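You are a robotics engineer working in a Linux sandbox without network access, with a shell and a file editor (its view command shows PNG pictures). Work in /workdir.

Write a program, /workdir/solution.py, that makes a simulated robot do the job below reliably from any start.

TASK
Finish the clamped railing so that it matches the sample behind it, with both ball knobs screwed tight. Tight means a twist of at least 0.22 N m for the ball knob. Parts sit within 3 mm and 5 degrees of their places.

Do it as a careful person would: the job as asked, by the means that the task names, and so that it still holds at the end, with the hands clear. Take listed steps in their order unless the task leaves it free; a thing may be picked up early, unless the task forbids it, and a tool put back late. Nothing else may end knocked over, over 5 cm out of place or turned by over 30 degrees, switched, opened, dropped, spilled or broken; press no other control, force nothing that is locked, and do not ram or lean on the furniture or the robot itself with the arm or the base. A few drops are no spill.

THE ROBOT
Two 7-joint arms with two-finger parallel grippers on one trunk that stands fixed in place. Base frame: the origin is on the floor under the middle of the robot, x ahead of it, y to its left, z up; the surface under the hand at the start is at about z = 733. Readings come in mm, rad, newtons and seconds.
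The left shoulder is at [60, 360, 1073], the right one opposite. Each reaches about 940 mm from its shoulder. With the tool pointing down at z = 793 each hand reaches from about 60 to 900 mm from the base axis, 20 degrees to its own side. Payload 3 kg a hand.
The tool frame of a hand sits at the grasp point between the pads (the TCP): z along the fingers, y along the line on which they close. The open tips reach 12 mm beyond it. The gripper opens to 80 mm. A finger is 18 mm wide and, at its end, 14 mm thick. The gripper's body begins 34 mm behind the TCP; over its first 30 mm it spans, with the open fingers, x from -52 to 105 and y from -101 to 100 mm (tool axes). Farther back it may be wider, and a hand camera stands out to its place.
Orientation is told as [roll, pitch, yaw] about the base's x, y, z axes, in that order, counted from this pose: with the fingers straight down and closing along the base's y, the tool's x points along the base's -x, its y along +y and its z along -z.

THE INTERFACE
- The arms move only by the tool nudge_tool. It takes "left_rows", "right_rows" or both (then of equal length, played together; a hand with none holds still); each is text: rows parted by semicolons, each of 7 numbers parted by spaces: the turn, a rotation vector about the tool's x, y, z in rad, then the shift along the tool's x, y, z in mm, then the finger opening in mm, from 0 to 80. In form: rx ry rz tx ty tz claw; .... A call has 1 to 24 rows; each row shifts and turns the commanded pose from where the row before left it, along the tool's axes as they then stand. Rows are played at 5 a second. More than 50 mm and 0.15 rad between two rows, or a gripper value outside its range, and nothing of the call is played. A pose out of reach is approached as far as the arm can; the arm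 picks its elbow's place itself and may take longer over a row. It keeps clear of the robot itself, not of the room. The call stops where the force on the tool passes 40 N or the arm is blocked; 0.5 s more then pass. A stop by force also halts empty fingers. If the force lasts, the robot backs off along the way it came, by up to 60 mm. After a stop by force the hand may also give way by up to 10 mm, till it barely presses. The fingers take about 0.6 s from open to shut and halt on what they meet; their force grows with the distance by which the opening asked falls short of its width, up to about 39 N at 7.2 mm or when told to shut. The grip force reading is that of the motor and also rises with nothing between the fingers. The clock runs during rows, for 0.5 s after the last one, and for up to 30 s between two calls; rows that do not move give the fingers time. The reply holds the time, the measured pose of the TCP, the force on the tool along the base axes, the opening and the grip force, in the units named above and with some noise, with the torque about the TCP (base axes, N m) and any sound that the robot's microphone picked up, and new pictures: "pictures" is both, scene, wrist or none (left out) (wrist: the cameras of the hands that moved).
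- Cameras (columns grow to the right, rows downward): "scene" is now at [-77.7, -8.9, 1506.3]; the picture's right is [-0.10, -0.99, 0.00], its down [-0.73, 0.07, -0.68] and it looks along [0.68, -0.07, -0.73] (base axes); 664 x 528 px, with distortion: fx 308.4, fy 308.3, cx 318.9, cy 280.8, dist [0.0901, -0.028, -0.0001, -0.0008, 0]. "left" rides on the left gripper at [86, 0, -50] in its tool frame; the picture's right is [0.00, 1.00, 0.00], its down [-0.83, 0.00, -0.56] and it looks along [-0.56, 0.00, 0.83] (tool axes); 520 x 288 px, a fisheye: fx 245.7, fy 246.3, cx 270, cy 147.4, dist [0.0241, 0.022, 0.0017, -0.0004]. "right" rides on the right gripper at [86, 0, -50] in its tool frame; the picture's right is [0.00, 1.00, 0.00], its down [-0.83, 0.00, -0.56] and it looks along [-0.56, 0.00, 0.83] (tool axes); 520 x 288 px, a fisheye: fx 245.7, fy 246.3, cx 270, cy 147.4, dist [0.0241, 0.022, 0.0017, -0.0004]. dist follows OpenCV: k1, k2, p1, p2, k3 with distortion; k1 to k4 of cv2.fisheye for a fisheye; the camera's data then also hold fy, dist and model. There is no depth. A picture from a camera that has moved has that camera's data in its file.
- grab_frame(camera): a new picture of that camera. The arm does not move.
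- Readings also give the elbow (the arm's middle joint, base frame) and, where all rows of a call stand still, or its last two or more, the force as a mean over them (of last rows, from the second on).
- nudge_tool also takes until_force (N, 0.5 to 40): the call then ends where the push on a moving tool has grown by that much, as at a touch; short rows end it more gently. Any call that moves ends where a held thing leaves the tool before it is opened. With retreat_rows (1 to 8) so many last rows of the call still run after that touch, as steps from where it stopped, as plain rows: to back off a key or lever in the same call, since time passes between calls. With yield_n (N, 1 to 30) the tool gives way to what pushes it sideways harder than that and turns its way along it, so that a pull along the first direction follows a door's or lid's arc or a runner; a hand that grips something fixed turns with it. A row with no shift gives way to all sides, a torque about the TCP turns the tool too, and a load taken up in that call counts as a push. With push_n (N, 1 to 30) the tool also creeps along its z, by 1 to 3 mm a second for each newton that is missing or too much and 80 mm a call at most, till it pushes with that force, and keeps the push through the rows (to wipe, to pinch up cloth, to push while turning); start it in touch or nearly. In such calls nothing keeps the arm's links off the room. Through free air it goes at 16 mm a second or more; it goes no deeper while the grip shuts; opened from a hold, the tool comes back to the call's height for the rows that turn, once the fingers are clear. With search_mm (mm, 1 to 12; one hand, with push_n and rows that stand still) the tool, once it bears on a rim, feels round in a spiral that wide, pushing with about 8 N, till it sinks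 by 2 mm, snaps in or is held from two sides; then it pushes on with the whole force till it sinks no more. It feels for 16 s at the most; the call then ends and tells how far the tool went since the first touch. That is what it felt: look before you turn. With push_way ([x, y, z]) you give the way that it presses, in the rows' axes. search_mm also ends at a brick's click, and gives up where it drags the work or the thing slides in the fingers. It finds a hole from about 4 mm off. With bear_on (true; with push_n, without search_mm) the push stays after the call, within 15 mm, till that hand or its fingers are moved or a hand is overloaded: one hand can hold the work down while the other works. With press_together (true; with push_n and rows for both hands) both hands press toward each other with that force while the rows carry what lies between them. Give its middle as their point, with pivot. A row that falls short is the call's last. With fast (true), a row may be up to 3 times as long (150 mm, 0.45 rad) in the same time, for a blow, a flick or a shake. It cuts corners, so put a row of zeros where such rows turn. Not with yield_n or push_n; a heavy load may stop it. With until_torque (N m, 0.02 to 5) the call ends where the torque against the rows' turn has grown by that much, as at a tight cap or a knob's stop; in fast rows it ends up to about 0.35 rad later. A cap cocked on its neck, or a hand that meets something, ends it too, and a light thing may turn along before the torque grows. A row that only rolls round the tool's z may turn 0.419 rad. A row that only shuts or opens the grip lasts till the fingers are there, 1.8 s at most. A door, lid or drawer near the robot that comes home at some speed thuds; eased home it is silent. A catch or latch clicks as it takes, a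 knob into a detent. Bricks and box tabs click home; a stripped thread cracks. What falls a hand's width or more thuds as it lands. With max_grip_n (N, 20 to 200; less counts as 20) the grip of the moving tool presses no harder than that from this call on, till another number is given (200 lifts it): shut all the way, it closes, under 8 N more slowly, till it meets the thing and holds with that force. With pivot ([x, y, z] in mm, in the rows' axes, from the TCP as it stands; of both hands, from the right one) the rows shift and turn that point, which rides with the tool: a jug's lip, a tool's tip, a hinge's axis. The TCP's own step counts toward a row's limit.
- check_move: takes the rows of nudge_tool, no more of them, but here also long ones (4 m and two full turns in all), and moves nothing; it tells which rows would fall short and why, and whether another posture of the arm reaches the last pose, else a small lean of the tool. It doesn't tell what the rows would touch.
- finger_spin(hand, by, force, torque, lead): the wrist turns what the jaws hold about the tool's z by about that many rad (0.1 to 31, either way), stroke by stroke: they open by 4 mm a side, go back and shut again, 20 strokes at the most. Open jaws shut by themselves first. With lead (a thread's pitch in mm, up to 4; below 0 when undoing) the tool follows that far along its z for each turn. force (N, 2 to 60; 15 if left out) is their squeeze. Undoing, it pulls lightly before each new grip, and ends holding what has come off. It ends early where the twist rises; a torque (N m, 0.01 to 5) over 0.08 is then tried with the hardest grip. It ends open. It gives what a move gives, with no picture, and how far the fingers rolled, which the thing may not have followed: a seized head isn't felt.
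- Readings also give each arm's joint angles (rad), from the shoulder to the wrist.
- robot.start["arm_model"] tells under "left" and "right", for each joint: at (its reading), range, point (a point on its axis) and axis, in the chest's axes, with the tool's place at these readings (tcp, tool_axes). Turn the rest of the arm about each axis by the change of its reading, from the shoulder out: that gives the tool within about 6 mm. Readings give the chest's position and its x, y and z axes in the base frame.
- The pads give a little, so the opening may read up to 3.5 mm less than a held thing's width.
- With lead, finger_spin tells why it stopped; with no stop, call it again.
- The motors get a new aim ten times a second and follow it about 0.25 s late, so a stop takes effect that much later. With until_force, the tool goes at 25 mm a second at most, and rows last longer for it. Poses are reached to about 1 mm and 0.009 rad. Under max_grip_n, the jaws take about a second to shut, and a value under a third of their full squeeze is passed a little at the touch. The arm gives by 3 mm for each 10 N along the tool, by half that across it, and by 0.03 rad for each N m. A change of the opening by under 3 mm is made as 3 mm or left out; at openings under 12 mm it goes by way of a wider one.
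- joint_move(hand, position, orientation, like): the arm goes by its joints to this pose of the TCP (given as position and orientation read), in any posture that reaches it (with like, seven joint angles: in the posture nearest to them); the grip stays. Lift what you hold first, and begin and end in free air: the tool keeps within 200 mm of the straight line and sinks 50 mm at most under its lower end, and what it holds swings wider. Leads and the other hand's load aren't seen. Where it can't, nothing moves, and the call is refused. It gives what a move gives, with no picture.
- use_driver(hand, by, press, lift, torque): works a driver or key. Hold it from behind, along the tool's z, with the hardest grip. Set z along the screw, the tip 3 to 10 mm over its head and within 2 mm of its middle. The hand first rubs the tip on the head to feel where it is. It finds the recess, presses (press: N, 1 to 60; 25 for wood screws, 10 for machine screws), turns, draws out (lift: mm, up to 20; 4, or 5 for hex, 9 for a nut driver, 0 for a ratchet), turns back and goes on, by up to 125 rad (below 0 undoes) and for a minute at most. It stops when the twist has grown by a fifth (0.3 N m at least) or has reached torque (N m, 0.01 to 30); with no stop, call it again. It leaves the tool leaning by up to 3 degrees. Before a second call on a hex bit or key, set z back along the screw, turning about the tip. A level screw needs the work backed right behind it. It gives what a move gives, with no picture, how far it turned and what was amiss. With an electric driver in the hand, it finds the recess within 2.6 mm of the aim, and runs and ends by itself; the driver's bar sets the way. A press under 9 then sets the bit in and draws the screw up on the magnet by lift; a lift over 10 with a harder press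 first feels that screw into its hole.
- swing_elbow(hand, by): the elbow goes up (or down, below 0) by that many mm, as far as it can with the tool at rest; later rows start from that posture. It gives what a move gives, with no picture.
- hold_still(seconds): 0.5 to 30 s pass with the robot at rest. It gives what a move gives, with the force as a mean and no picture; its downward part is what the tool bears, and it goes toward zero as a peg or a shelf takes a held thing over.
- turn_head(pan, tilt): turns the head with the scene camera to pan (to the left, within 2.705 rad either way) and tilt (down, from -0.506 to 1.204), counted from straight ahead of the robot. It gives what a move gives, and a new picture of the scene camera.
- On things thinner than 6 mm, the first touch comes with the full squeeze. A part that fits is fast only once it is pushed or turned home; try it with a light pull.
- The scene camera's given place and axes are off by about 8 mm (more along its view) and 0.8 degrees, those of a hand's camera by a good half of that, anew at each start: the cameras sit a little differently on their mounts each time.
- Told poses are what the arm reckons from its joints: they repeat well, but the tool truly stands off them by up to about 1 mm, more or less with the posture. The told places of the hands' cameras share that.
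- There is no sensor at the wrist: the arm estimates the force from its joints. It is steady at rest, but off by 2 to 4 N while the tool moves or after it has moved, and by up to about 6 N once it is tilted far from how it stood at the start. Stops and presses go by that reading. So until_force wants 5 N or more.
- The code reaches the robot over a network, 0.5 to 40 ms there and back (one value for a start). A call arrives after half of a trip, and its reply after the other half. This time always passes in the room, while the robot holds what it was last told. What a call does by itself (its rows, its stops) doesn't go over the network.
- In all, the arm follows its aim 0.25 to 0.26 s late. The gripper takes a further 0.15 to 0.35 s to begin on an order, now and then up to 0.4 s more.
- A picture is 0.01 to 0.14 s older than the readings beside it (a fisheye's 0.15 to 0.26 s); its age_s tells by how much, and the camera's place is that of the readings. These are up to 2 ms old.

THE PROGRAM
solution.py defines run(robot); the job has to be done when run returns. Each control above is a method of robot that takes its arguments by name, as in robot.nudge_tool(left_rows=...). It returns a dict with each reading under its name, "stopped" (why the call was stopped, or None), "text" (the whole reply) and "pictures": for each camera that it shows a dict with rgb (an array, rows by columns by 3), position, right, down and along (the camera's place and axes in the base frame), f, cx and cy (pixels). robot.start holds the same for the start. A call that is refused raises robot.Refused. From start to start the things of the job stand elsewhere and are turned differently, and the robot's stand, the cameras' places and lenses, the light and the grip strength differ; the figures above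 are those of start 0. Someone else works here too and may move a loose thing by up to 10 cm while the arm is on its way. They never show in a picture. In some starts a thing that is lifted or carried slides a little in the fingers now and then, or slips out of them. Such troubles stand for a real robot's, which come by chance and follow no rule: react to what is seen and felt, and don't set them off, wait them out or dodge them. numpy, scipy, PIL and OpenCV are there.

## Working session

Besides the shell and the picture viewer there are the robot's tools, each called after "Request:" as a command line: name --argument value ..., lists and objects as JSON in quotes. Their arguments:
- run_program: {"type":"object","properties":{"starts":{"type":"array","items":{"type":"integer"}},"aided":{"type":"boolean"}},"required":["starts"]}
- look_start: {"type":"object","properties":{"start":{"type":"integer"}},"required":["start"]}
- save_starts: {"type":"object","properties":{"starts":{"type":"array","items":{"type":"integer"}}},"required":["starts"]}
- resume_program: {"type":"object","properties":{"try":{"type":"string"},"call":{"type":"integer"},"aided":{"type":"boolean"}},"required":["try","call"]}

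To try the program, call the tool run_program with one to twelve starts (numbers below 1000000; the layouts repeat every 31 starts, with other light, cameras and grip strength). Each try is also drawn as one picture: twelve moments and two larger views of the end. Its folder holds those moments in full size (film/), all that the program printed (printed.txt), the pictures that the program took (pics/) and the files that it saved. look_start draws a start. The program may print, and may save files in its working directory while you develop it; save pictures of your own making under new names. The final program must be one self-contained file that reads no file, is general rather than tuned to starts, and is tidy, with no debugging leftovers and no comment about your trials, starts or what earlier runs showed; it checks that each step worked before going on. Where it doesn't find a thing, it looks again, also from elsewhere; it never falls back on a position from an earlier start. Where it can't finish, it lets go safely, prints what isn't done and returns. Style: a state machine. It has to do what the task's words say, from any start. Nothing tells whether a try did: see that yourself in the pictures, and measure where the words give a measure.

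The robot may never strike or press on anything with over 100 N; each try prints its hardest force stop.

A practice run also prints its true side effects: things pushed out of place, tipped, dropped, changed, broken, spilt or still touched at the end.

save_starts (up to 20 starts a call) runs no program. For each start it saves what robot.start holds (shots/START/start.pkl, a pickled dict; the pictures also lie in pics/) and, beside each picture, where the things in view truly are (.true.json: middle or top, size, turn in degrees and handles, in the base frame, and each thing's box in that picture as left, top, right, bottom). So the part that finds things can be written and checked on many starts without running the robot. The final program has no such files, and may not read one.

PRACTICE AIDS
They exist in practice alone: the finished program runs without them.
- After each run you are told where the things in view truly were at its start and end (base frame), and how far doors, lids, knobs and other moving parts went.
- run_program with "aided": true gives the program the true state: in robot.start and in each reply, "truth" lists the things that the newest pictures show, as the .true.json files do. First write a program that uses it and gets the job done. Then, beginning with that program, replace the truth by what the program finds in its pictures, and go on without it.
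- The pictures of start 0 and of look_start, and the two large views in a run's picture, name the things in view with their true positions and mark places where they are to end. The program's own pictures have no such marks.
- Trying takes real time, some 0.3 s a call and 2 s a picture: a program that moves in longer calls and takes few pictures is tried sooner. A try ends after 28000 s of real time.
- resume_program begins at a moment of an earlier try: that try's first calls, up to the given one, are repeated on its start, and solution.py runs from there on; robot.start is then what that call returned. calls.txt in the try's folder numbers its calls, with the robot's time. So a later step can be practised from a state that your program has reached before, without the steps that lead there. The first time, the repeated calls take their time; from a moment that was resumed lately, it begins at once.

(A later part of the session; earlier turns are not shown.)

Request:
run_program --starts '[0]' --aided true

```text
start 0: the program ran to its end; ended at 31 s after 23 calls; force stops 0; side effects: none; picture: runs/004_start0/film.png
truly, at the start (base frame, mm): brown vase baluster middle [463.0, -63.0, 749.0], turned -34.0 degrees; teal bobbin baluster middle [660.0, -410.0, 828.0], turned -90.0 degrees; brown vase baluster middle [792.0, 26.0, 749.0], turned -166.0 degrees; teal bobbin baluster middle [730.0, -410.0, 828.0], turned -90.0 degrees; brown vase baluster middle [820.0, 231.0, 749.0], turned 36.0 degrees; top rail middle [555.0, -91.0, 746.0], turned -84.0 degrees; ball knob middle [497.0, -349.0, 757.0], turned -84.0 degrees; ball knob middle [645.0, -516.0, 757.0], turned -97.0 degrees
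truly, at the end (base frame, mm): brown vase baluster middle [463.0, -63.0, 749.0], turned -34.0 degrees; teal bobbin baluster middle [660.0, -410.0, 828.0], turned -90.0 degrees; brown vase baluster middle [792.0, 26.0, 749.0], turned -166.0 degrees; teal bobbin baluster middle [730.0, -410.0, 828.0], turned -90.0 degrees; brown vase baluster middle [820.0, 231.0, 749.0], turned 36.0 degrees; top rail middle [555.0, -91.0, 746.0], turned -84.0 degrees; ball knob middle [497.0, -349.0, 757.0], turned -84.0 degrees; ball knob middle [645.0, -516.0, 757.0], turned -97.0 degrees
ontact_force', 'left_wrist_torque', 'left_gripper_width', 'left_gripper_force', 'left_joint angles', 'left_elbow', 'right_position', 'right_orientation', 'right_contact_force', 'right_wrist_torque', 'right_gripper_width', 'right_gripper_force', 'right_joint angles', 'right_elbow', "left joints allow a turn about the tool's z of", 'chest position', 'chest axes', 'head pan, tilt', 'truth', 'pictures'])
right at [ 500.1 -419.7 1150.5] err [0.1 0.3 0.5] [0.002 0.002 0.   ] q [0.014, -0.367, -0.131, 2.248, -0.047, 1.255, -0.094] F [-0.2, 2.1, -1.6] w 80.2 t 3.7
right at [ 672.3 -101.7 1021.6] err [ 0.4 -1.7 -1.1] [ 0.001 -0.002 -0.004] q [0.279, 0.604, 0.12, 1.293, 0.047, 1.527, 0.384] F [-0.2, 0.6, -1.6] w 80.2 t 7.0
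right at [673.5 -99.4 879.8] err [-0.6  0.6 -1. ] [-0.002 -0.002  0.004] q [0.332, 0.586, 0.08, 1.742, -0.061, 0.817, 0.435] F [0.4, -0.4, -0.3] w 80.2 t 9.0
right at [ 599.4  -99.  1099.7] err [-0.6  1.  -0.3] [-0.002  0.     0.004] q [0.34, 0.136, 0.117, 1.82, -0.017, 1.185, 0.459] F [0.4, 1.4, -2.0] w 80.2 t 10.8
right at [ 664.4 -275.6 1004.7] err [-0.1 -0.6  0.5] [ 0.006  0.002 -0.002] q [0.162, 0.14, -0.021, 2.171, -0.066, 0.532, 0.195] F [-0.8, 1.1, 0.2] w 80.2 t 12.5
right at [ 562.9 -410.1  939.4] err [-1.1 -0.1  1. ] [-0.007  0.003 -0.004] q [0.016, 0.019, -0.005, 2.635, 0.637, -0.021, -0.625] F [-1.9, 0.4, 0.7] w 80.2 t 14.3
right at [ 504.1 -349.4  823.3] err [-0.6 -0.4  0.2] [ 0.003 -0.005 -0.   ] q [0.148, 0.22, -0.112, 2.574, 0.079, 0.354, -0.035] F [-1.8, -0.3, 1.8] w 80.2 t 15.9
right at [ 499.4 -298.3 1099.6] err [-0.6  1.7 -0.4] [-0.007  0.     0.   ] q [0.199, -0.337, -0.052, 2.354, -0.028, 1.124, 0.162] F [-2.1, 0.3, -1.4] w 80.2 t 18.0
right at [483.1 -47.8 847.4] err [-0.6  1.   1.3] [-0.001  0.004  0.006] q [0.457, 0.48, 0.183, 1.983, -0.08, 1.084, 0.084] F [-1.2, -1.1, -0.6] w 80.2 t 20.7
right at [ 600.2 -101.1 1099.4] err [ 0.2 -1.1 -0.6] [ 0.     0.    -0.001] q [0.37, 0.136, 0.082, 1.824, -0.012, 1.183, 0.457] F [-1.1, 0.5, -0.5] w 80.2 t 22.9
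right at [ 769.4  -99.6 1037.5] err [-0.9  0.4 -0.3] [ 0.001 -0.003 -0.004] q [0.422, 0.452, -0.072, 1.726, -0.417, 0.435, 0.703] F [-4.0, 1.2, 0.2] w 80.2 t 24.8
right at [ 500.8 -420.1 1149.8] err [ 0.8 -0.1 -0.2] [-0.002  0.009  0.002] q [0.112, -0.374, -0.216, 2.251, -0.084, 1.248, -0.066] F [0.6, 1.2, -0.3] w 80.2 t 27.5
left at [605.7 211.1 907.4] err [-0.5  1.1  0.2] [0.    0.    0.003] q [0.288, 0.279, -0.023, 2.161, 0.01, 0.702, 0.262] F [-0.1, -1.7, -1.9] w 80.2 t 30.6
```

```bash
cd /workdir; ls -R runs/004_start0 | head -60; head -c 4000 runs/004_start0/printed.txt; cat runs/004_start0/calls.txt | cut -c1-200
```

```text
runs/004_start0:
calls.txt
film
film.png
log.pkl
pics
printed.txt
solution.py

runs/004_start0/film:
00_0s.png
01_4s.png
02_4s.png
03_9s.png
04_9s.png
05_14s.png
06_14s.png
07_21s.png
08_21s.png
09_28s.png
10_28s.png
11_31s.png

runs/004_start0/pics:
000_left.json
000_left.png
000_right.json
000_right.png
000_scene.json
000_scene.png
003_scene.json
003_scene.png
005_right.json
005_right.png
008_right.json
008_right.png
011_right.json
011_right.png
014_right.json
014_right.png
016_right.json
016_right.png
020_right.json
020_right.png
023_right.json
023_right.png
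027_left.json
027_left.png
[{'name': 'brown vase baluster', 'centre': [463.0, -63.0, 749.0], 'size': [34.0, 34.0, 178.0], 'yaw': -34.0, 'tilt': 92, 'foot_top_z': [726.0, 771.0]}, {'name': 'teal bobbin baluster', 'centre': [660.0, -410.0, 828.0], 'size': [28.0, 28.0, 178.0], 'yaw': -90.0, 'tilt': 0, 'foot_top_z': [739.0, 917.0]}, {'name': 'brown vase baluster', 'centre': [792.0, 26.0, 749.0], 'size': [34.0, 34.0, 178.0], 'yaw': -166.0, 'tilt': 92, 'foot_top_z': [726.0, 771.0]}, {'name': 'teal bobbin baluster', 'centre': [730.0, -410.0, 828.0], 'size': [28.0, 28.0, 178.0], 'yaw': -90.0, 'tilt': 0, 'foot_top_z': [739.0, 917.0]}, {'name': 'brown vase baluster', 'centre': [820.0, 231.0, 749.0], 'size': [34.0, 34.0, 178.0], 'yaw': 36.0, 'tilt': 92, 'foot_top_z': [726.0, 771.0]}, {'name': 'top rail', 'centre': [555.0, -91.0, 746.0], 'size': [400.0, 46.0, 26.0], 'yaw': -84.0, 'tilt': 0, 'foot_top_z': [733.0, 759.0]}, {'name': 'ball knob', 'centre': [497.0, -349.0, 757.0], 'size': [40.0, 40.0, 48.0], 'yaw': -84.0, 'tilt': 0, 'foot_top_z': [733.0, 781.0]}, {'name': 'ball knob', 'centre': [645.0, -516.0, 757.0], 'size': [40.0, 40.0, 48.0], 'yaw': -97.0, 'tilt': 0, 'foot_top_z': [733.0, 781.0]}]
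left at [ 499.4  420.1 1150.6] err [-0.6  0.1  0.6] [-0.004  0.002  0.002] q [0.115, -0.374, -0.222, 2.248, -0.08, 1.258, -0.066] F [-0.4, -1.9, -0.6] w 80.2 t 1.9
time_s: 1.9
left_position: [499.4, 420.1, 1150.6]
left_orientation: [-0.004, -0.002, 0.002]
left_contact_force: [-0.4, -1.9, -0.6]
left_wrist_torque: [0.07, -0.23, -0.02]
left_gripper_width: 80.2
left_gripper_force: 0.0
left_joint angles: [0.115, -0.374, -0.222, 2.248, -0.08, 1.258, -0.066]
left_elbow: [22.0, 383.0, 1396.9]
right_position: [529.7, -214.8, 1131.3]
right_orientation: [0.0, -0.002, 0.0]
right_contact_force: [-1.5, -1.4, 0.1]
right_wrist_torque: [0.13, -0.23, 0.01]
right_gripper_width: 80.2
right_gripper_force: 0.2
right_joint angles: [0.175, -0.209, 0.117, 2.147, 0.024, 1.203, 0.281]
right_elbow: [72.2, -348.0, 1398.9]
left joints allow a turn about the tool's z of: [4.363, -2.269]
chest position: [0.2, -0.3, 1072.8]
chest axes: [[1.0, 0.0001, 0.0], [-0.0001, 1.0, 0.0002], [0.0, -0.0002, 1.0]]
head pan, tilt: [-0.103, 0.822]
dict_keys(['stopped', 'text', 'time_s', 'left_position', 'left_orientation', 'left_contact_force', 'left_wrist_torque', 'left_gripper_width', 'left_gripper_force', 'left_joint angles', 'left_elbow', 'right_position', 'right_orientation', 'right_contact_force', 'right_wrist_torque', 'right_gripper_width', 'right_gripper_force', 'right_joint angles', 'right_elbow', "left joints allow a turn about the tool's z of", 'chest position', 'chest axes', 'head pan, tilt', 'truth', 'pictures'])
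right at [ 500.1 -419.7 1150.5] err [0.1 0.3 0.5] [0.002 0.002 0.   ] q [0.014, -0.367, -0.131, 2.248, -0.047, 1.255, -0.094] F [-0.2, 2.1, -1.6] w 80.2 t 3.7
right at [ 672.3 -101.7 1021.6] err [ 0.4 -1.7 -1.1] [ 0.001 -0.002 -0.004] q [0.279, 0.604, 0.12, 1.293, 0.047, 1.527, 0.384] F [-0.2, 0.6, -1.6] w 80.2 t 7.0
right at [673.5 -99.4 879.8] err [-0.6  0.6 -1. ] [-0.002 -0.002  0.004] q [0.332, 0.586, 0.08, 1.742, -0.061, 0.817, 0.435] F [0.4, -0.4, -0.3] w 80.2 t 9.0
right at [ 599.4  -99.  1099.7] err [-0.6  1.  -0.3] [-0.002  0.     0.004] q [0.34, 0.136, 0.117, 1.82, -0.017, 1.185, 0.459] F [0.4, 1.4, -2.0] w 80.2 t 10.8
right at [ 664.4 -275.6 1004.7] err [-0.1 -0.6  0.5] [ 0.006  0.002 -0.002] q [0.162, 0.14, -0.021, 2.171, -0.066, 0.532, 0.195] F [-0.8, 1.1, 0.2] w 80.2 t 12.5
right at [ 562.9 -410.1  939.4] err [-1.1 -0.1  1. ] [-0.007  0.003 -0.004] q [0.016, 0.019, -0.005, 2.635, 0.637, -0.021, -0.625] F [-1.9, 0.4, 0.7] w 80.2 t 14.3
right at [ 504.1 -349.4  823.3] err [-0.6 -0.4  0.2] [ 0.003 -0.005 -0.   ] q [0.148, 0.22, -0.112, 2.574, 0.079, 0.354, -0.035] F [-1.8, -0.3, 1.8] w 80.2 t 15.9
right at [ 499.4 -298.3 1099.6] err [-0.6  1.7 -0.4] [-0.007  0.     0.   ] q [0.199, -0.337, -0.052, 2.354, -0.028, 1.124, 0.162] F [-2.1, 0.3, -1.4] w 80.2 t 18.0
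right at [483.1 -47.8 847.4] e1 1.9 s nudge_tool
2 3.7 s nudge_tool
3 3.7 s grab_frame
4 7.0 s nudge_tool
5 7.0 s grab_frame
6 9.0 s nudge_tool
7 9.1 s grab_frame
8 10.8 s nudge_tool
9 12.5 s nudge_tool
10 12.5 s grab_frame
11 14.3 s nudge_tool
12 14.3 s grab_frame
13 15.9 s nudge_tool
14 15.9 s grab_frame
15 18.0 s nudge_tool
16 20.7 s nudge_tool
17 20.7 s grab_frame
18 22.9 s nudge_tool
19 24.8 s nudge_tool
20 24.8 s grab_frame
21 27.5 s nudge_tool
22 30.6 s nudge_tool
23 30.6 s grab_frame
```

View /workdir/runs/004_start0/film.png

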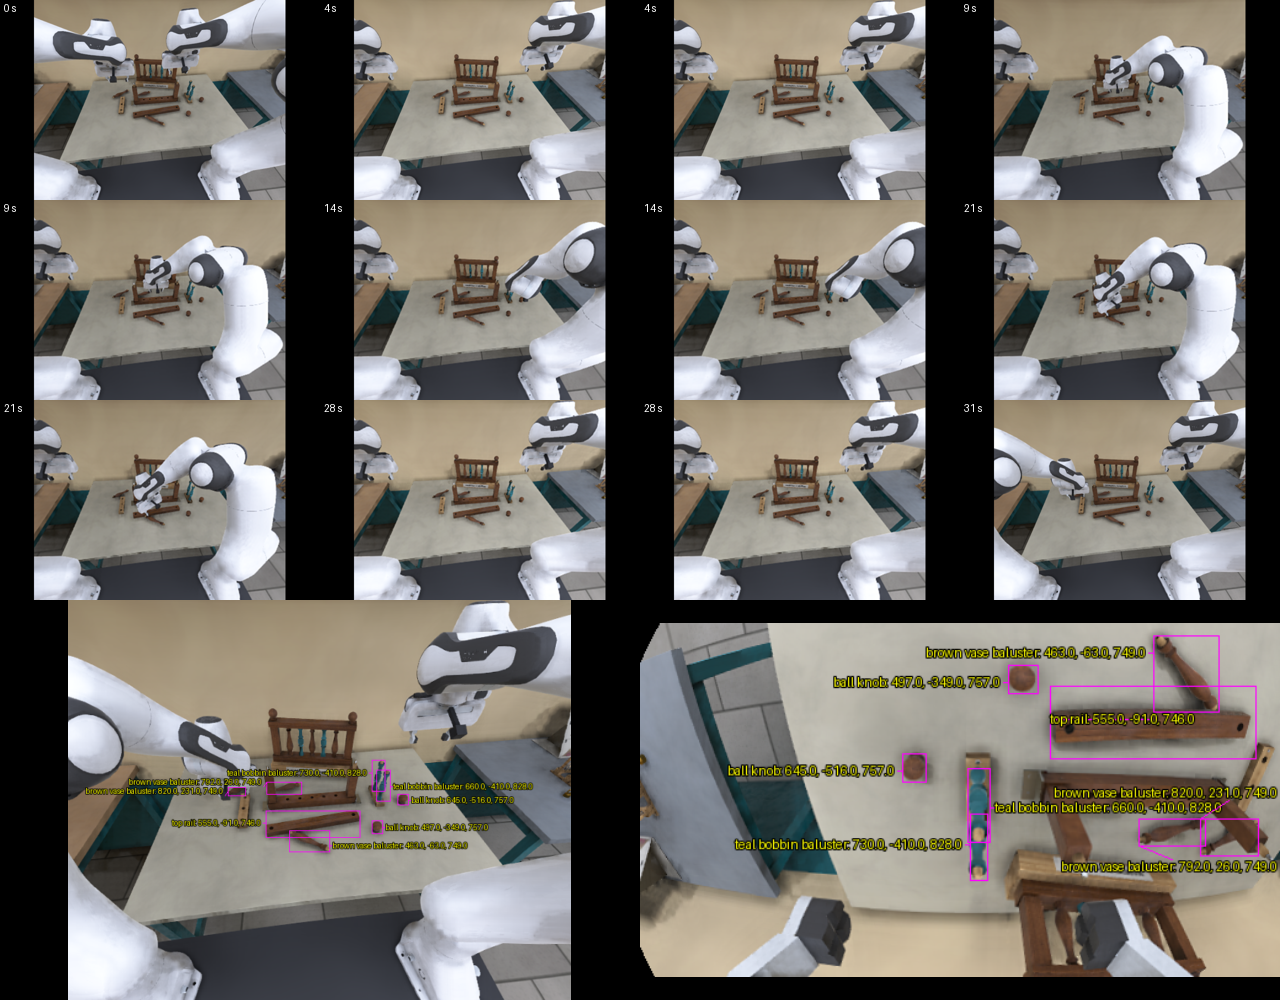

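```bash
cd /workdir; cat > dev/tile.py <<'E'
import sys,cv2,numpy as np
out=sys.argv[1]; sc=float(sys.argv[2]); nc=int(sys.argv[3]); fs=sys.argv[4:]
ims=[]
for f in fs:
    im=cv2.imread(f)
    if im.shape[0]==288: im=im[::-1,::-1].copy()
    im=cv2.resize(im,None,fx=sc,fy=sc,interpolation=cv2.INTER_CUBIC)
    cv2.putText(im,f.split('/')[-1][:-4],(5,18),0,0.6,(0,0,255),2); ims.append(im)
H=max(i.shape[0] for i in ims); W=max(i.shape[1] for i in ims)
ims=[cv2.copyMakeBorder(i,0,H-i.shape[0],0,W-i.shape[1],0) for i in ims]
while len(ims)%nc: ims.append(ims[0]*0)
cv2.imwrite(out,np.vstack([np.hstack(ims[i:i+nc]) for i in range(0,len(ims),nc)]))
E
P=runs/004_start0/pics; python3 dev/tile.py dev/a.png 1.9 2 $P/005_right.png $P/008_right.png $P/011_right.png $P/014_right.png;  python3 dev/tile.py dev/b.png 1.9 2 $P/016_right.png $P/020_right.png $P/023_right.png $P/027_left.png
```

```text
(no output)
```

View /workdir/dev/a.png

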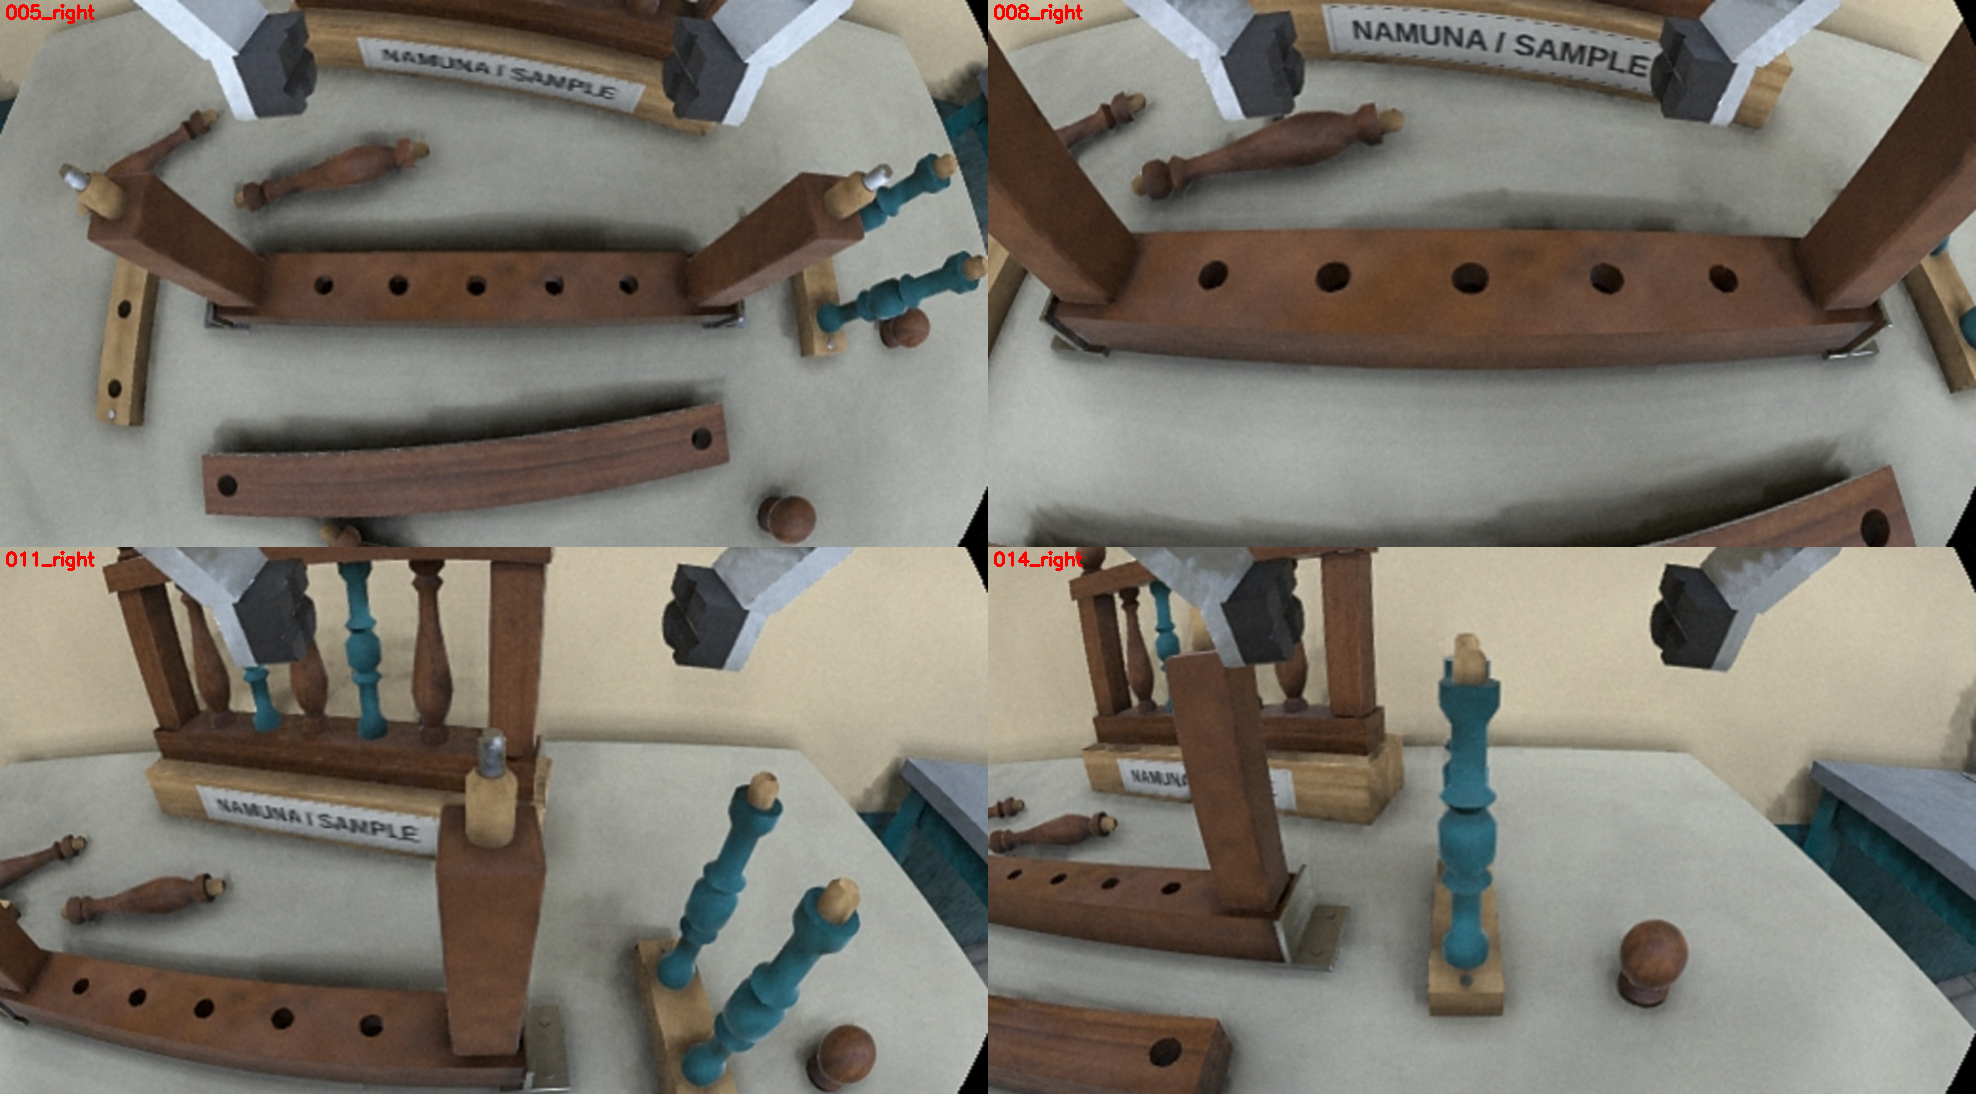

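View /workdir/dev/b.png

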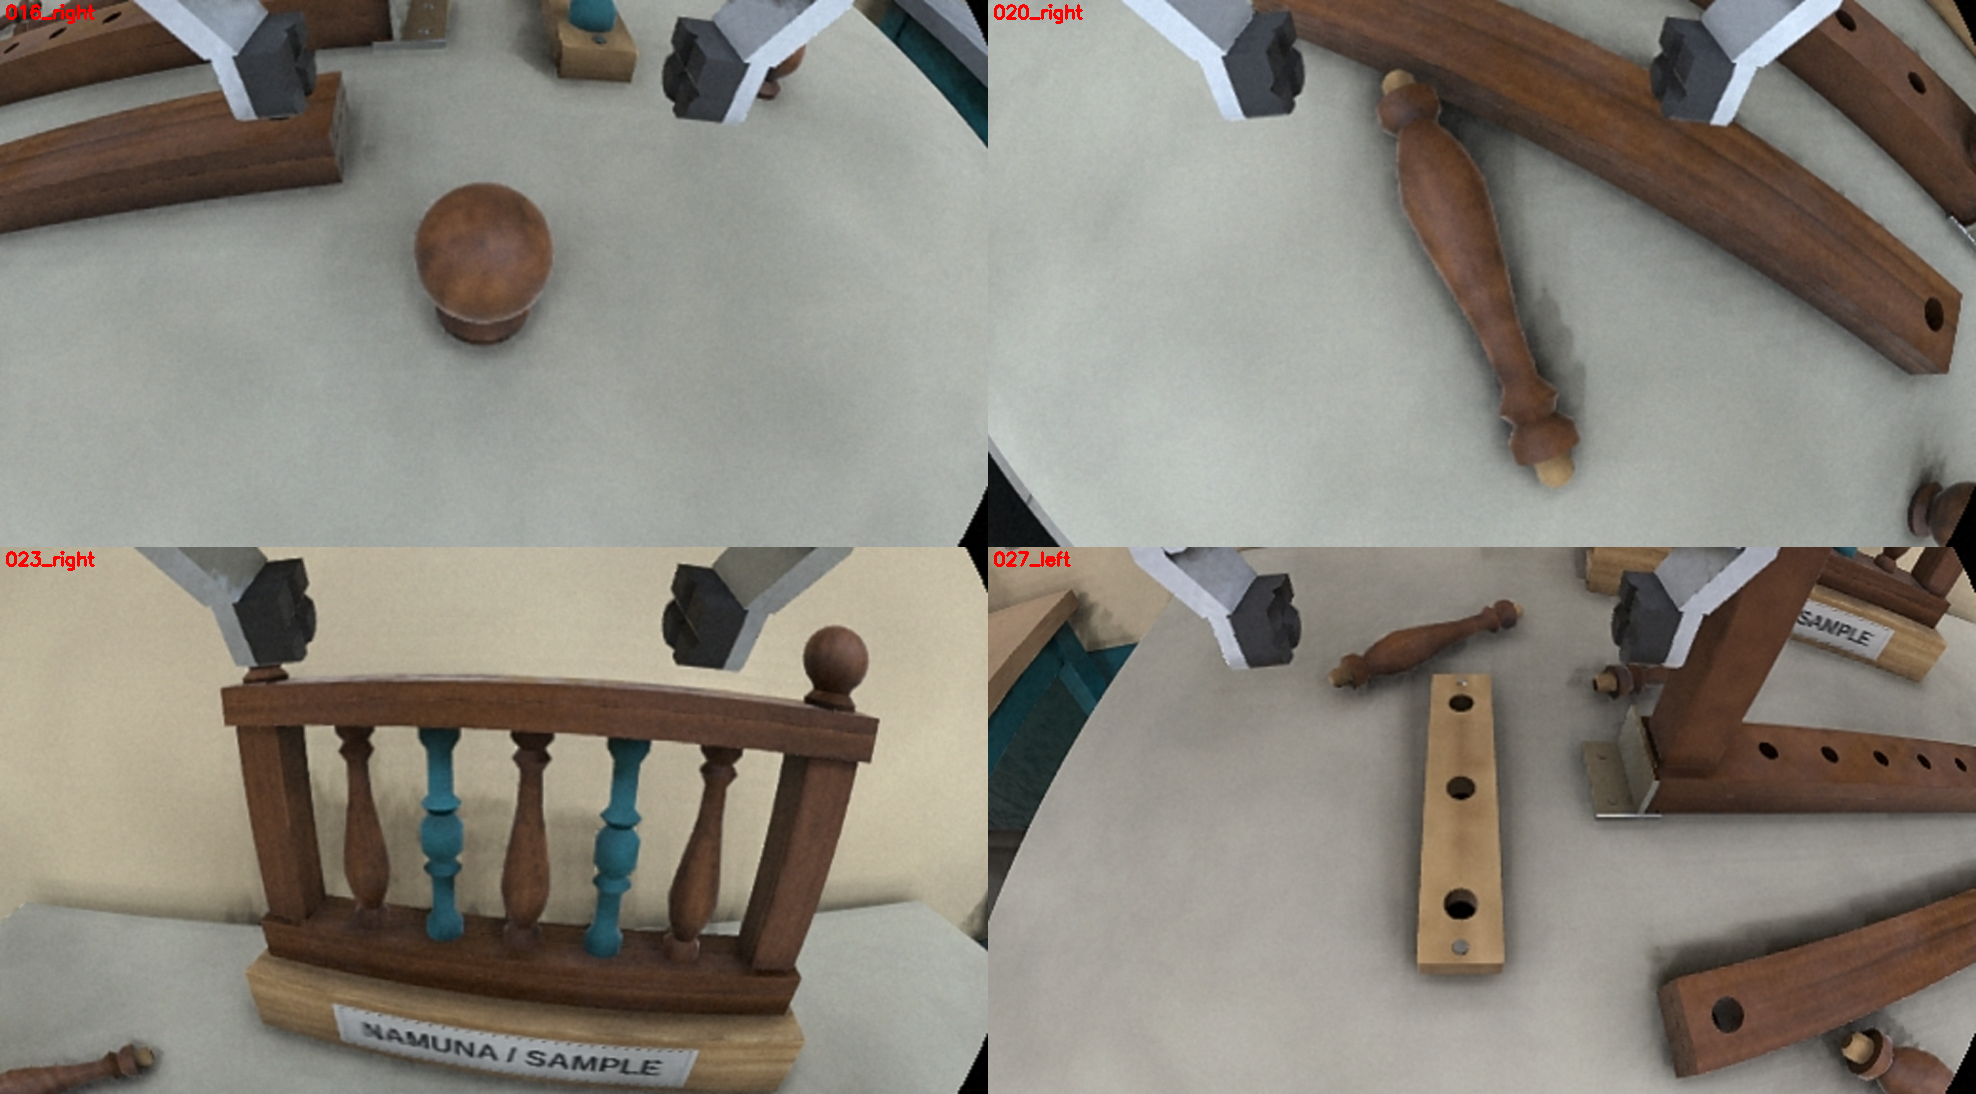

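```bash
cd /workdir; python3 -c "
import cv2,numpy as np
P='runs/004_start0/pics/'
a=cv2.imread(P+'023_right.png')[::-1,::-1]; b=cv2.imread(P+'027_left.png')[::-1,::-1]
g=lambda x:(255*(x/255.)**0.5).astype(np.uint8)
t=np.hstack([a[0:80,90:190],a[0:80,335:435]]); u=np.hstack([b[0:80,90:190],b[0:80,310:410]])
cv2.imwrite('dev/a.png',cv2.resize(g(np.vstack([t,u])),None,fx=7,fy=7,interpolation=cv2.INTER_CUBIC))
"; python3 -c "import mujoco" ; pip list 2>/dev/null
```

```text
(no output)
```

View /workdir/dev/a.png

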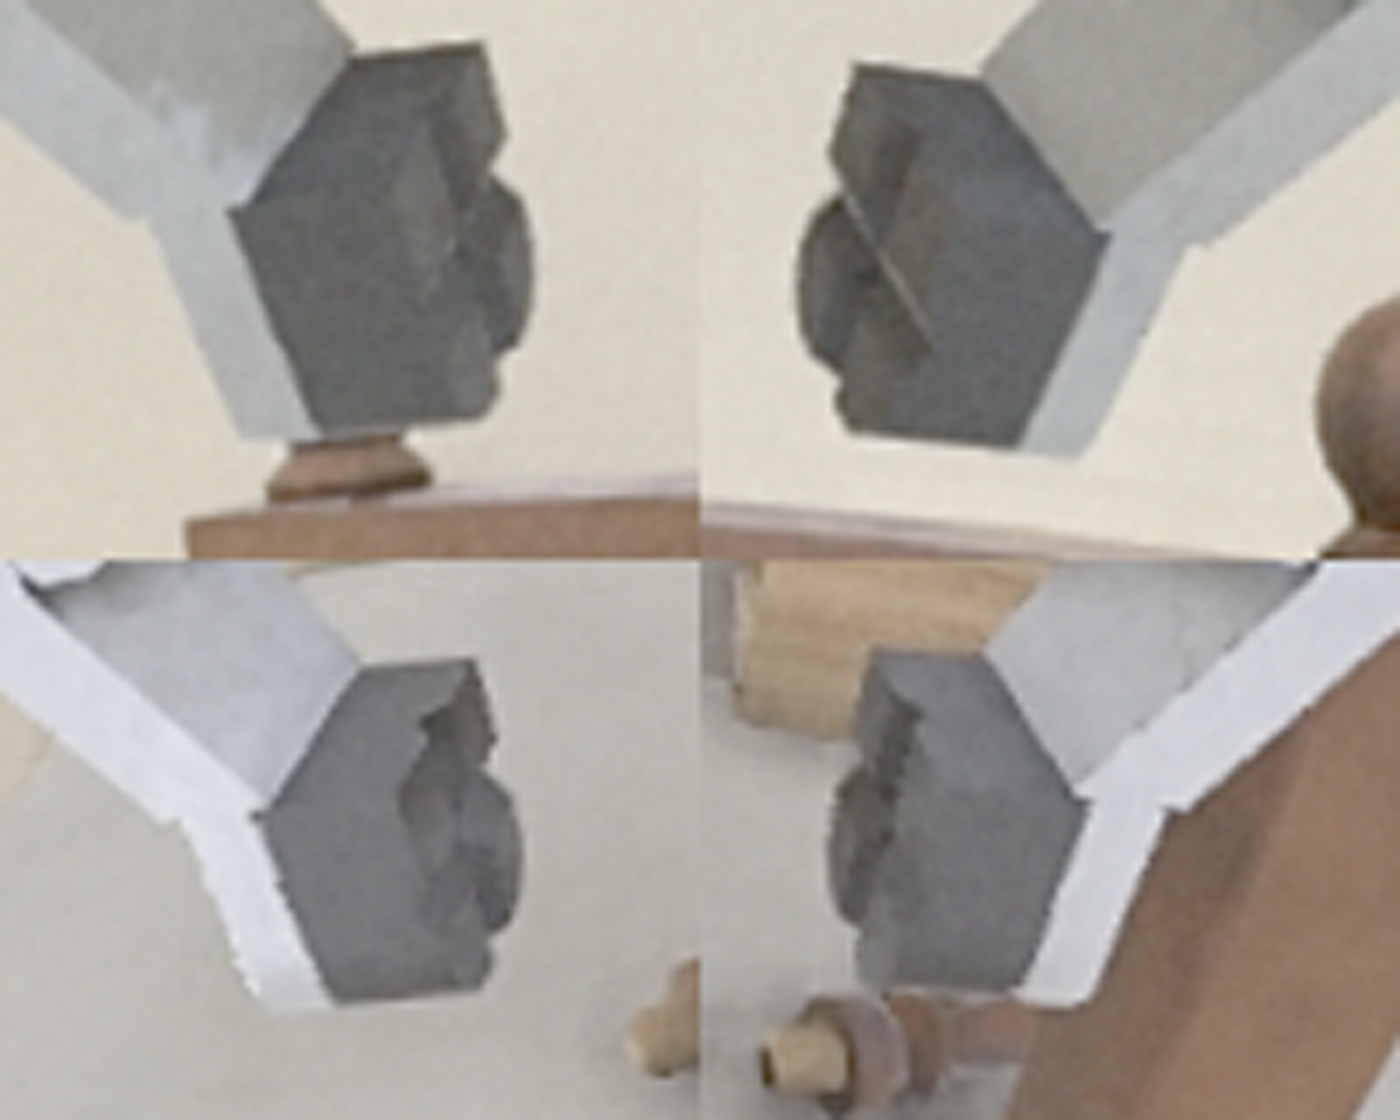

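```bash
cd /workdir; cat > dev/cam0.py <<'E'
import numpy as np, cv2, pickle
from scipy.spatial.transform import Rotation as Rot
class Cam:
    def __init__(s,p,d=np.zeros(6)):
        s.rgb=p['rgb']; R=np.array([p['right'],p['down'],p['along']],float).T
        u,_,v=np.linalg.svd(R); R=u@v
        s.p=np.array(p['position'],float)+R@d[:3]; s.R=R@Rot.from_rotvec(d[3:6]).as_matrix()
        s.f=np.array([p['f'],p.get('fy',p['f'])]); s.c=np.array([p['cx'],p['cy']]); s.k=np.array(p['dist']); s.fish=p['model']=='fisheye'
    def proj(s,P):
        q=(np.asarray(P,float)-s.p)@s.R
        if s.fish:
            r=np.hypot(q[...,0],q[...,1])+1e-9; t=np.arctan2(r,q[...,2]); t2=t*t
            td=t*(1+t2*(s.k[0]+t2*(s.k[1]+t2*(s.k[2]+t2*s.k[3]))))
            return q[...,:2]*(td/r)[...,None]*s.f+s.c
        x=q[...,0]/q[...,2]; y=q[...,1]/q[...,2]; r2=x*x+y*y; g=1+r2*(s.k[0]+r2*(s.k[1]+r2*s.k[4]))
        return np.stack([x*g+2*s.k[2]*x*y+s.k[3]*(r2+2*x*x),y*g+s.k[2]*(r2+2*y*y)+2*s.k[3]*x*y],-1)*s.f+s.c
    def ray(s,uv):
        m=(np.asarray(uv,float)-s.c)/s.f
        if s.fish:
            td=np.linalg.norm(m,axis=-1)+1e-9; t=td.copy()
            for _ in range(20):
                t2=t*t; t=td/(1+t2*(s.k[0]+t2*(s.k[1]+t2*(s.k[2]+t2*s.k[3]))))
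            q=np.concatenate([m*(np.sin(t)/td)[...,None],np.cos(t)[...,None]],-1)
        else:
            x=m.copy()
            for _ in range(20):
                r2=(x*x).sum(-1,keepdims=True); x=m/(1+r2*(s.k[0]+r2*s.k[1]))
            q=np.concatenate([x,np.ones(x.shape[:-1]+(1,))],-1); q/=np.linalg.norm(q,axis=-1,keepdims=True)
        return q@s.R.T
    def onz(s,uv,z):
        d=s.ray(uv); return s.p+d*((z-s.p[2])/d[...,2])[...,None]
    def rect(s,o,a,b,ra,rb,res):
        A,B=np.meshgrid(np.arange(*ra,res),np.arange(*rb,res))
        uv=s.proj(np.array(o)+A[...,None]*np.array(a)+B[...,None]*np.array(b)).astype(np.float32)
        return cv2.remap(s.rgb,uv[...,0],uv[...,1],cv2.INTER_CUBIC)
E
cat > dev/m1.py <<'E'
import sys; sys.path.insert(0,'dev')
from cam0 import *
from scipy.optimize import least_squares
log=pickle.load(open('runs/004_start0/log.pkl','rb'))
V={t:r['pictures'][c] for t,c,r in log}
def fl(x,y,ox=0,oy=0): return np.array([519-((x-ox+.5)/1.9-.5),287-((y-oy+.5)/1.9-.5)])
obs={'fix':[fl(323,285),fl(398,285),fl(476,286),fl(553,286),fl(628,285)],
'fixnear':[fl(x,y,988) for x,y in[(1212,274),(1333,276),(1470,278),(1606,278),(1723,278)]],
'post':[fl(x,y,0,547) for x,y in[(80,986),(137,997),(205,1008),(282,1018),(371,1025)]],
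'teal':[None]+[fl(x,y,988,547) for x,y in[(1015,874),(1058,879),(1110,883),(1171,888)]]}
ball={'fix':fl(793,519),'knob':fl(484,251)}; ball2={'post':fl(847,1053,0,547),'teal':fl(1654,954,988,547)}
def res(x):
    r=[]
    for t,o in obs.items():
        c=Cam(V[t],x[:6])
        for i,u in enumerate(o):
            if u is not None: r+=list(c.proj([700,-100-(i-2)*x[6],x[7]])-u)
    for t,u in ball.items(): r+=list(Cam(V[t],x[:6]).proj([497,-349,761])-u)
    for t,u in ball2.items(): r+=list(Cam(V[t],x[:6]).proj([645,-516,761])-u)
    return np.array(r)
o=least_squares(res,[0]*6+[55,763]); print(o.x.round(4),np.round(o.fun,1))
np.save('dev/d0.npy',o.x[:6])
d=o.x[:6]
def grid(im,ra,rb,res):
    im=(255*(im/255.)**0.7).astype(np.uint8).copy()
    for a in range(int(np.ceil(ra[0]/10))*10,int(ra[1]),10):
        x=int((a-ra[0])/res); cv2.line(im,(x,0),(x,10),(255,0,0)); cv2.putText(im,str(a),(x,22),0,0.35,(255,0,0))
    for a in range(int(np.ceil(rb[0]/10))*10,int(rb[1]),10):
        y=int((a-rb[0])/res); cv2.line(im,(0,y),(10,y),(255,0,0)); cv2.putText(im,str(a),(12,y+4),0,0.35,(255,0,0))
    return im
a=grid(Cam(V['fixnear'],d).rect([700,-100,o.x[7]],[0,-1,0],[-1,0,0],(-220,220),(-50,50),0.25),(-220,220),(-50,50),.25)
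b=grid(Cam(V['fix'],d).rect([555,-91,759],[np.cos(np.radians(-84)),np.sin(np.radians(-84)),0],[np.sin(np.radians(-84)),-np.cos(np.radians(-84)),0],(-220,220),(-50,50),0.25),(-220,220),(-50,50),.25)
c=grid(Cam(V['post'],d).rect([682,-100,733],[0,-1,0],[0,0,-1],(-220,220),(-240,10),0.25),(-220,220),(-240,10),.25)
cv2.imwrite('dev/a.png',np.vstack([a,b,c])[...,::-1])
E
python3 dev/m1.py
```

```text
[ 5.665800e+00 -3.785600e+00  8.684400e+00 -1.890000e-02 -1.510000e-02
 -8.600000e-03  5.747840e+01  7.610505e+02] [ 2.3  2.9  2.2  2.6  1.9  2.9  1.2  2.8  1.7  2.2 -1.6  2.7 -0.7  2.7
  0.1  2.8  1.6  1.9  3.   1.4 -0.1 -0.1 -0.5 -0.5 -0.7 -0.7 -2.1 -0.8
 -2.6 -0.9  0.9 -1.7 -0.3 -1.7 -1.  -2.3 -2.1 -2.5  1.3 -4.8 -1.8 -2.7
 -1.1 -5.7 -0.2 -3.4]
```

View /workdir/dev/a.png

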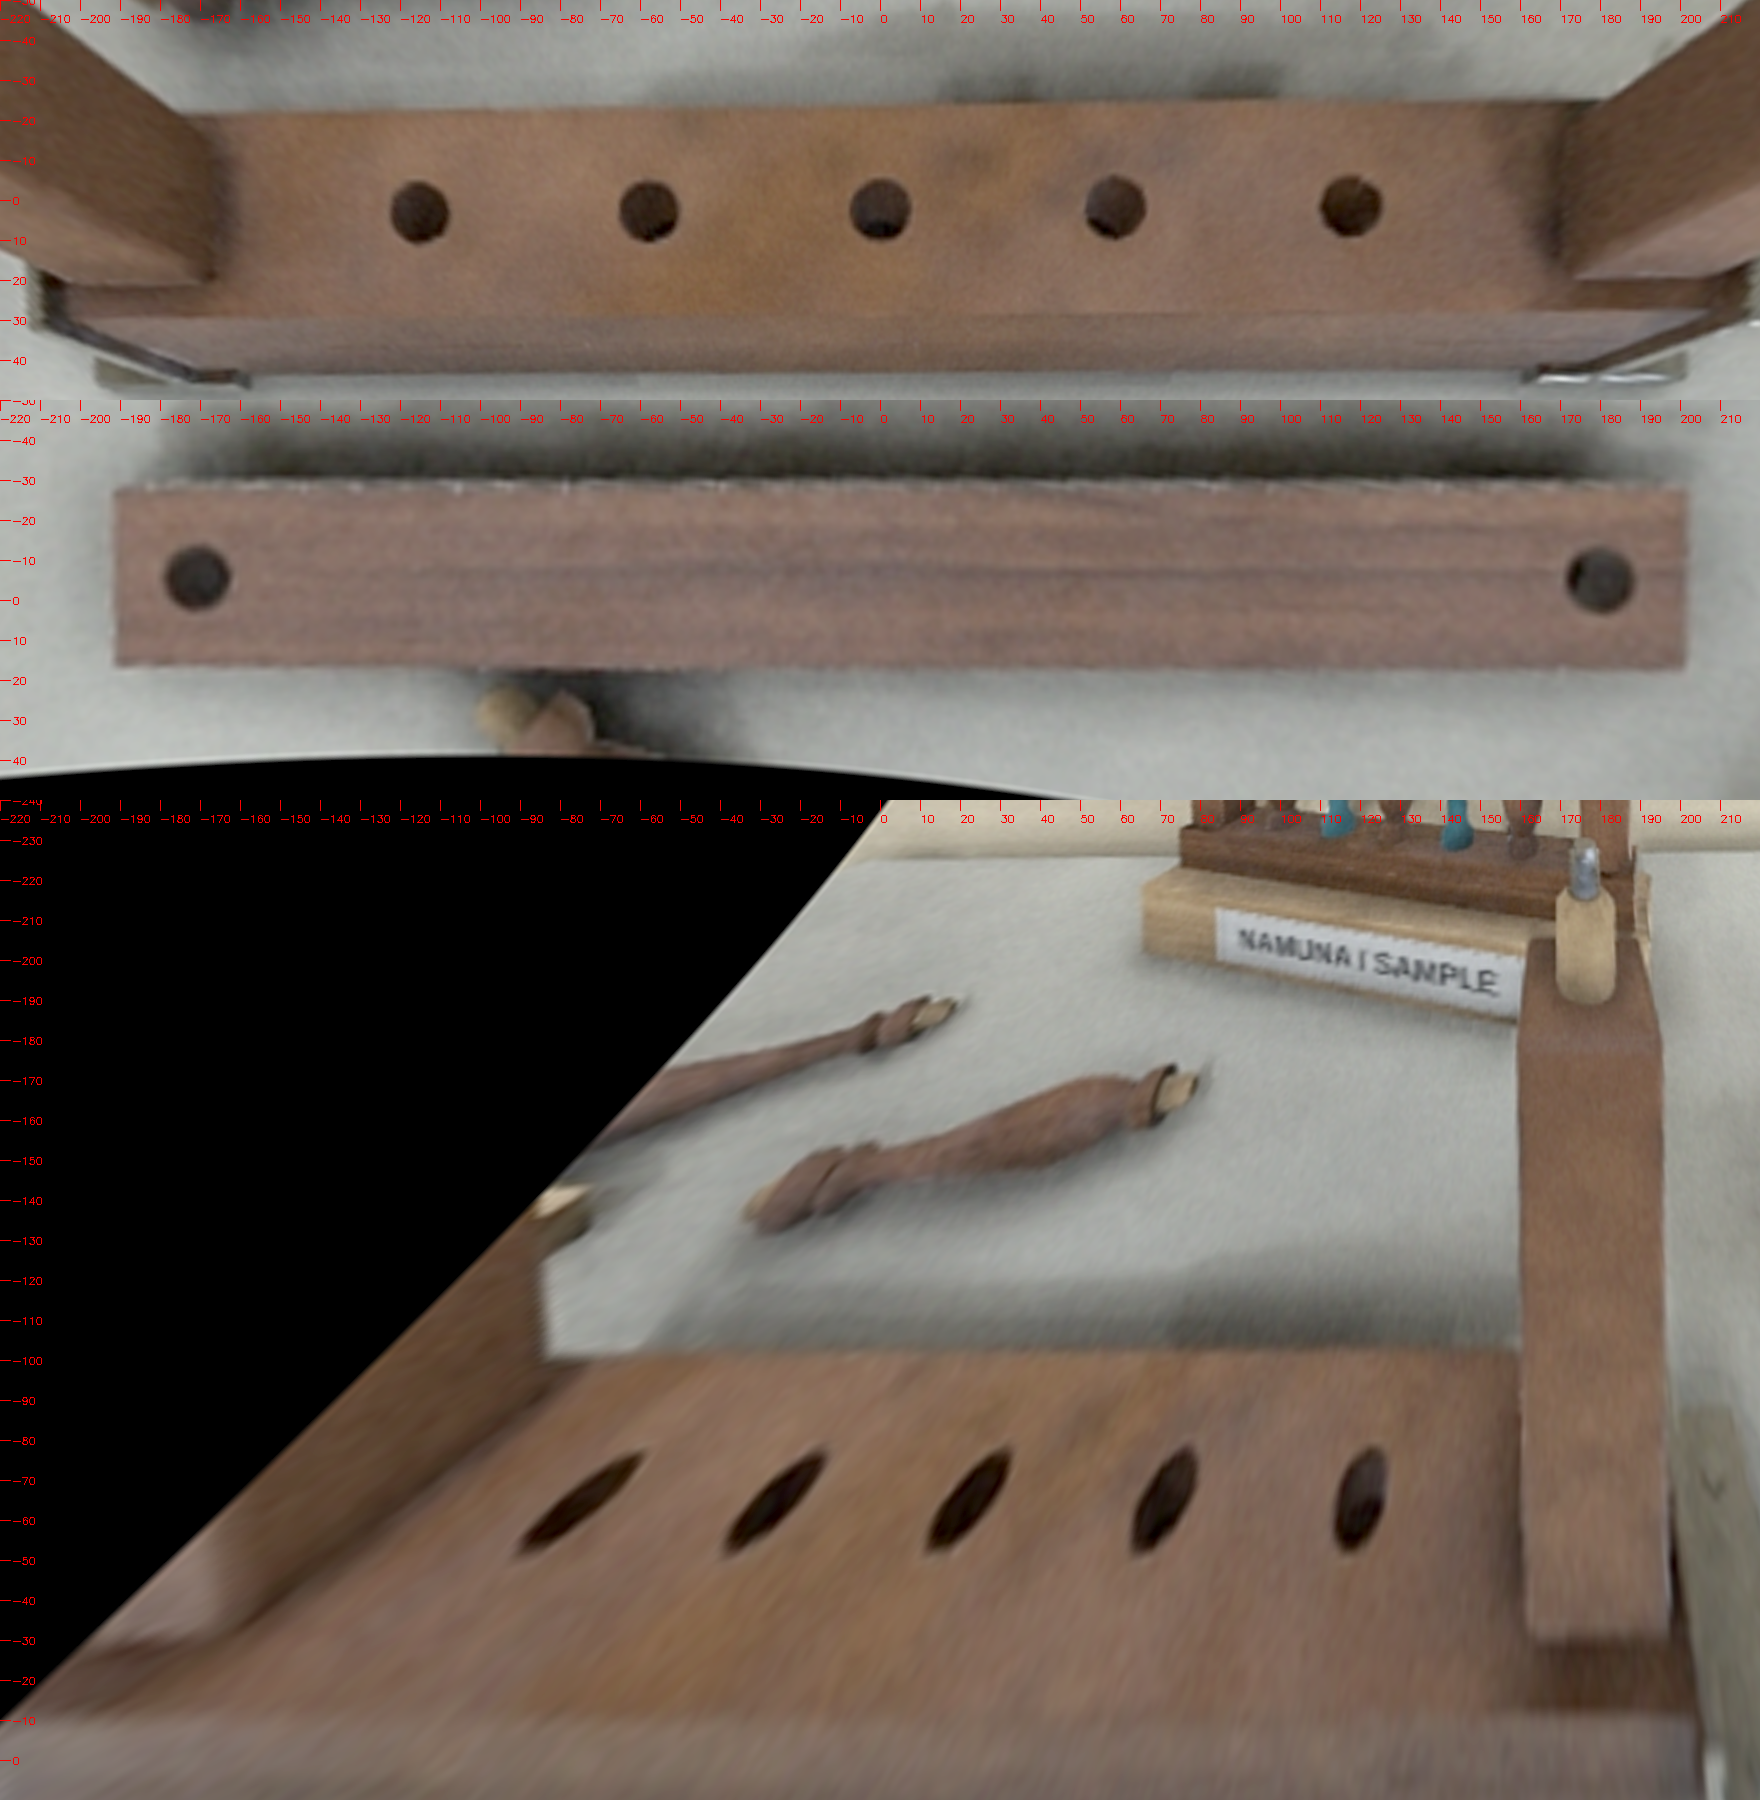

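```bash
cd /workdir; sed -i 's/c.proj(\[700,-100-(i-2)\*x\[6\],x\[7\]\])/c.proj([x[8]+(i-2)*x[6]*x[10],x[9]-(i-2)*x[6],x[7]])/; s/\[0\]\*6+\[55,763\]/[0]*6+[55,763,700,-100,0]/; s/rect(\[700,-100,o.x\[7\]\]/rect([o.x[8],o.x[9],o.x[7]]/; s/rect(\[682,-100,733\]/rect([o.x[8],o.x[9],733]/' dev/m1.py; sed -i '1a import numpy; numpy.set_printoptions(suppress=True,linewidth=200)' dev/m1.py; python3 dev/m1.py
```

```text
[  2.9443  -3.6911   2.9149  -0.0067   0.0003  -0.0016  56.32   769.5249 689.4136 -99.4616  -0.001 ] [ 0.2 -0.2  0.5 -0.4  0.4  0.1 -0.1  0.3  0.3  0.  -0.4 -0.2  0.4  0.1  0.3  0.5  0.2  0.1  0.1  0.1 -1.  -0.1 -0.6 -0.3 -0.1 -0.5 -0.8 -0.6 -0.9 -0.8  0.6  0.4  0.2  0.8  0.4  0.5  0.3  0.7  0.7
 -0.3 -0.1 -0.2 -0.7 -1.1  0.1  1.2]
```

```bash
cd /workdir; cat >> dev/m1.py <<'E'
def show(t,o,a,b,ra,rb,res): return grid(Cam(V[t],d).rect(o,a,b,ra,rb,res),ra,rb,res)
def facing(t,o,ax):
    c=Cam(V[t],d); v=np.array(o)-c.p; b=np.cross(v,ax); return b/np.linalg.norm(b)
th=np.radians(-34-90); ax=np.array([np.cos(th)*np.cos(.04),np.sin(th)*np.cos(.04),-np.sin(.04)])
I=[]
I.append(show('brown',[463,-63,749],ax,facing('brown',[463,-63,749],ax),(-100,100),(-25,25),.125))
ax=np.array([0,0,1.])
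I.append(show('teal',[660,-410,828],ax,facing('teal',[660,-410,828],ax),(-100,100),(-25,25),.125))
I.append(show('post',[660,-410,828],ax,facing('post',[660,-410,828],ax),(-100,100),(-25,25),.125))
I.append(show('post',[690,-278,769],ax,facing('post',[690,-278,828],ax),(20,220),(-25,25),.125))
cv2.imwrite('dev/b.png',np.vstack(I)[...,::-1])
E
python3 dev/m1.py
```

```text
[  2.9443  -3.6911   2.9149  -0.0067   0.0003  -0.0016  56.32   769.5249 689.4136 -99.4616  -0.001 ] [ 0.2 -0.2  0.5 -0.4  0.4  0.1 -0.1  0.3  0.3  0.  -0.4 -0.2  0.4  0.1  0.3  0.5  0.2  0.1  0.1  0.1 -1.  -0.1 -0.6 -0.3 -0.1 -0.5 -0.8 -0.6 -0.9 -0.8  0.6  0.4  0.2  0.8  0.4  0.5  0.3  0.7  0.7
 -0.3 -0.1 -0.2 -0.7 -1.1  0.1  1.2]
```

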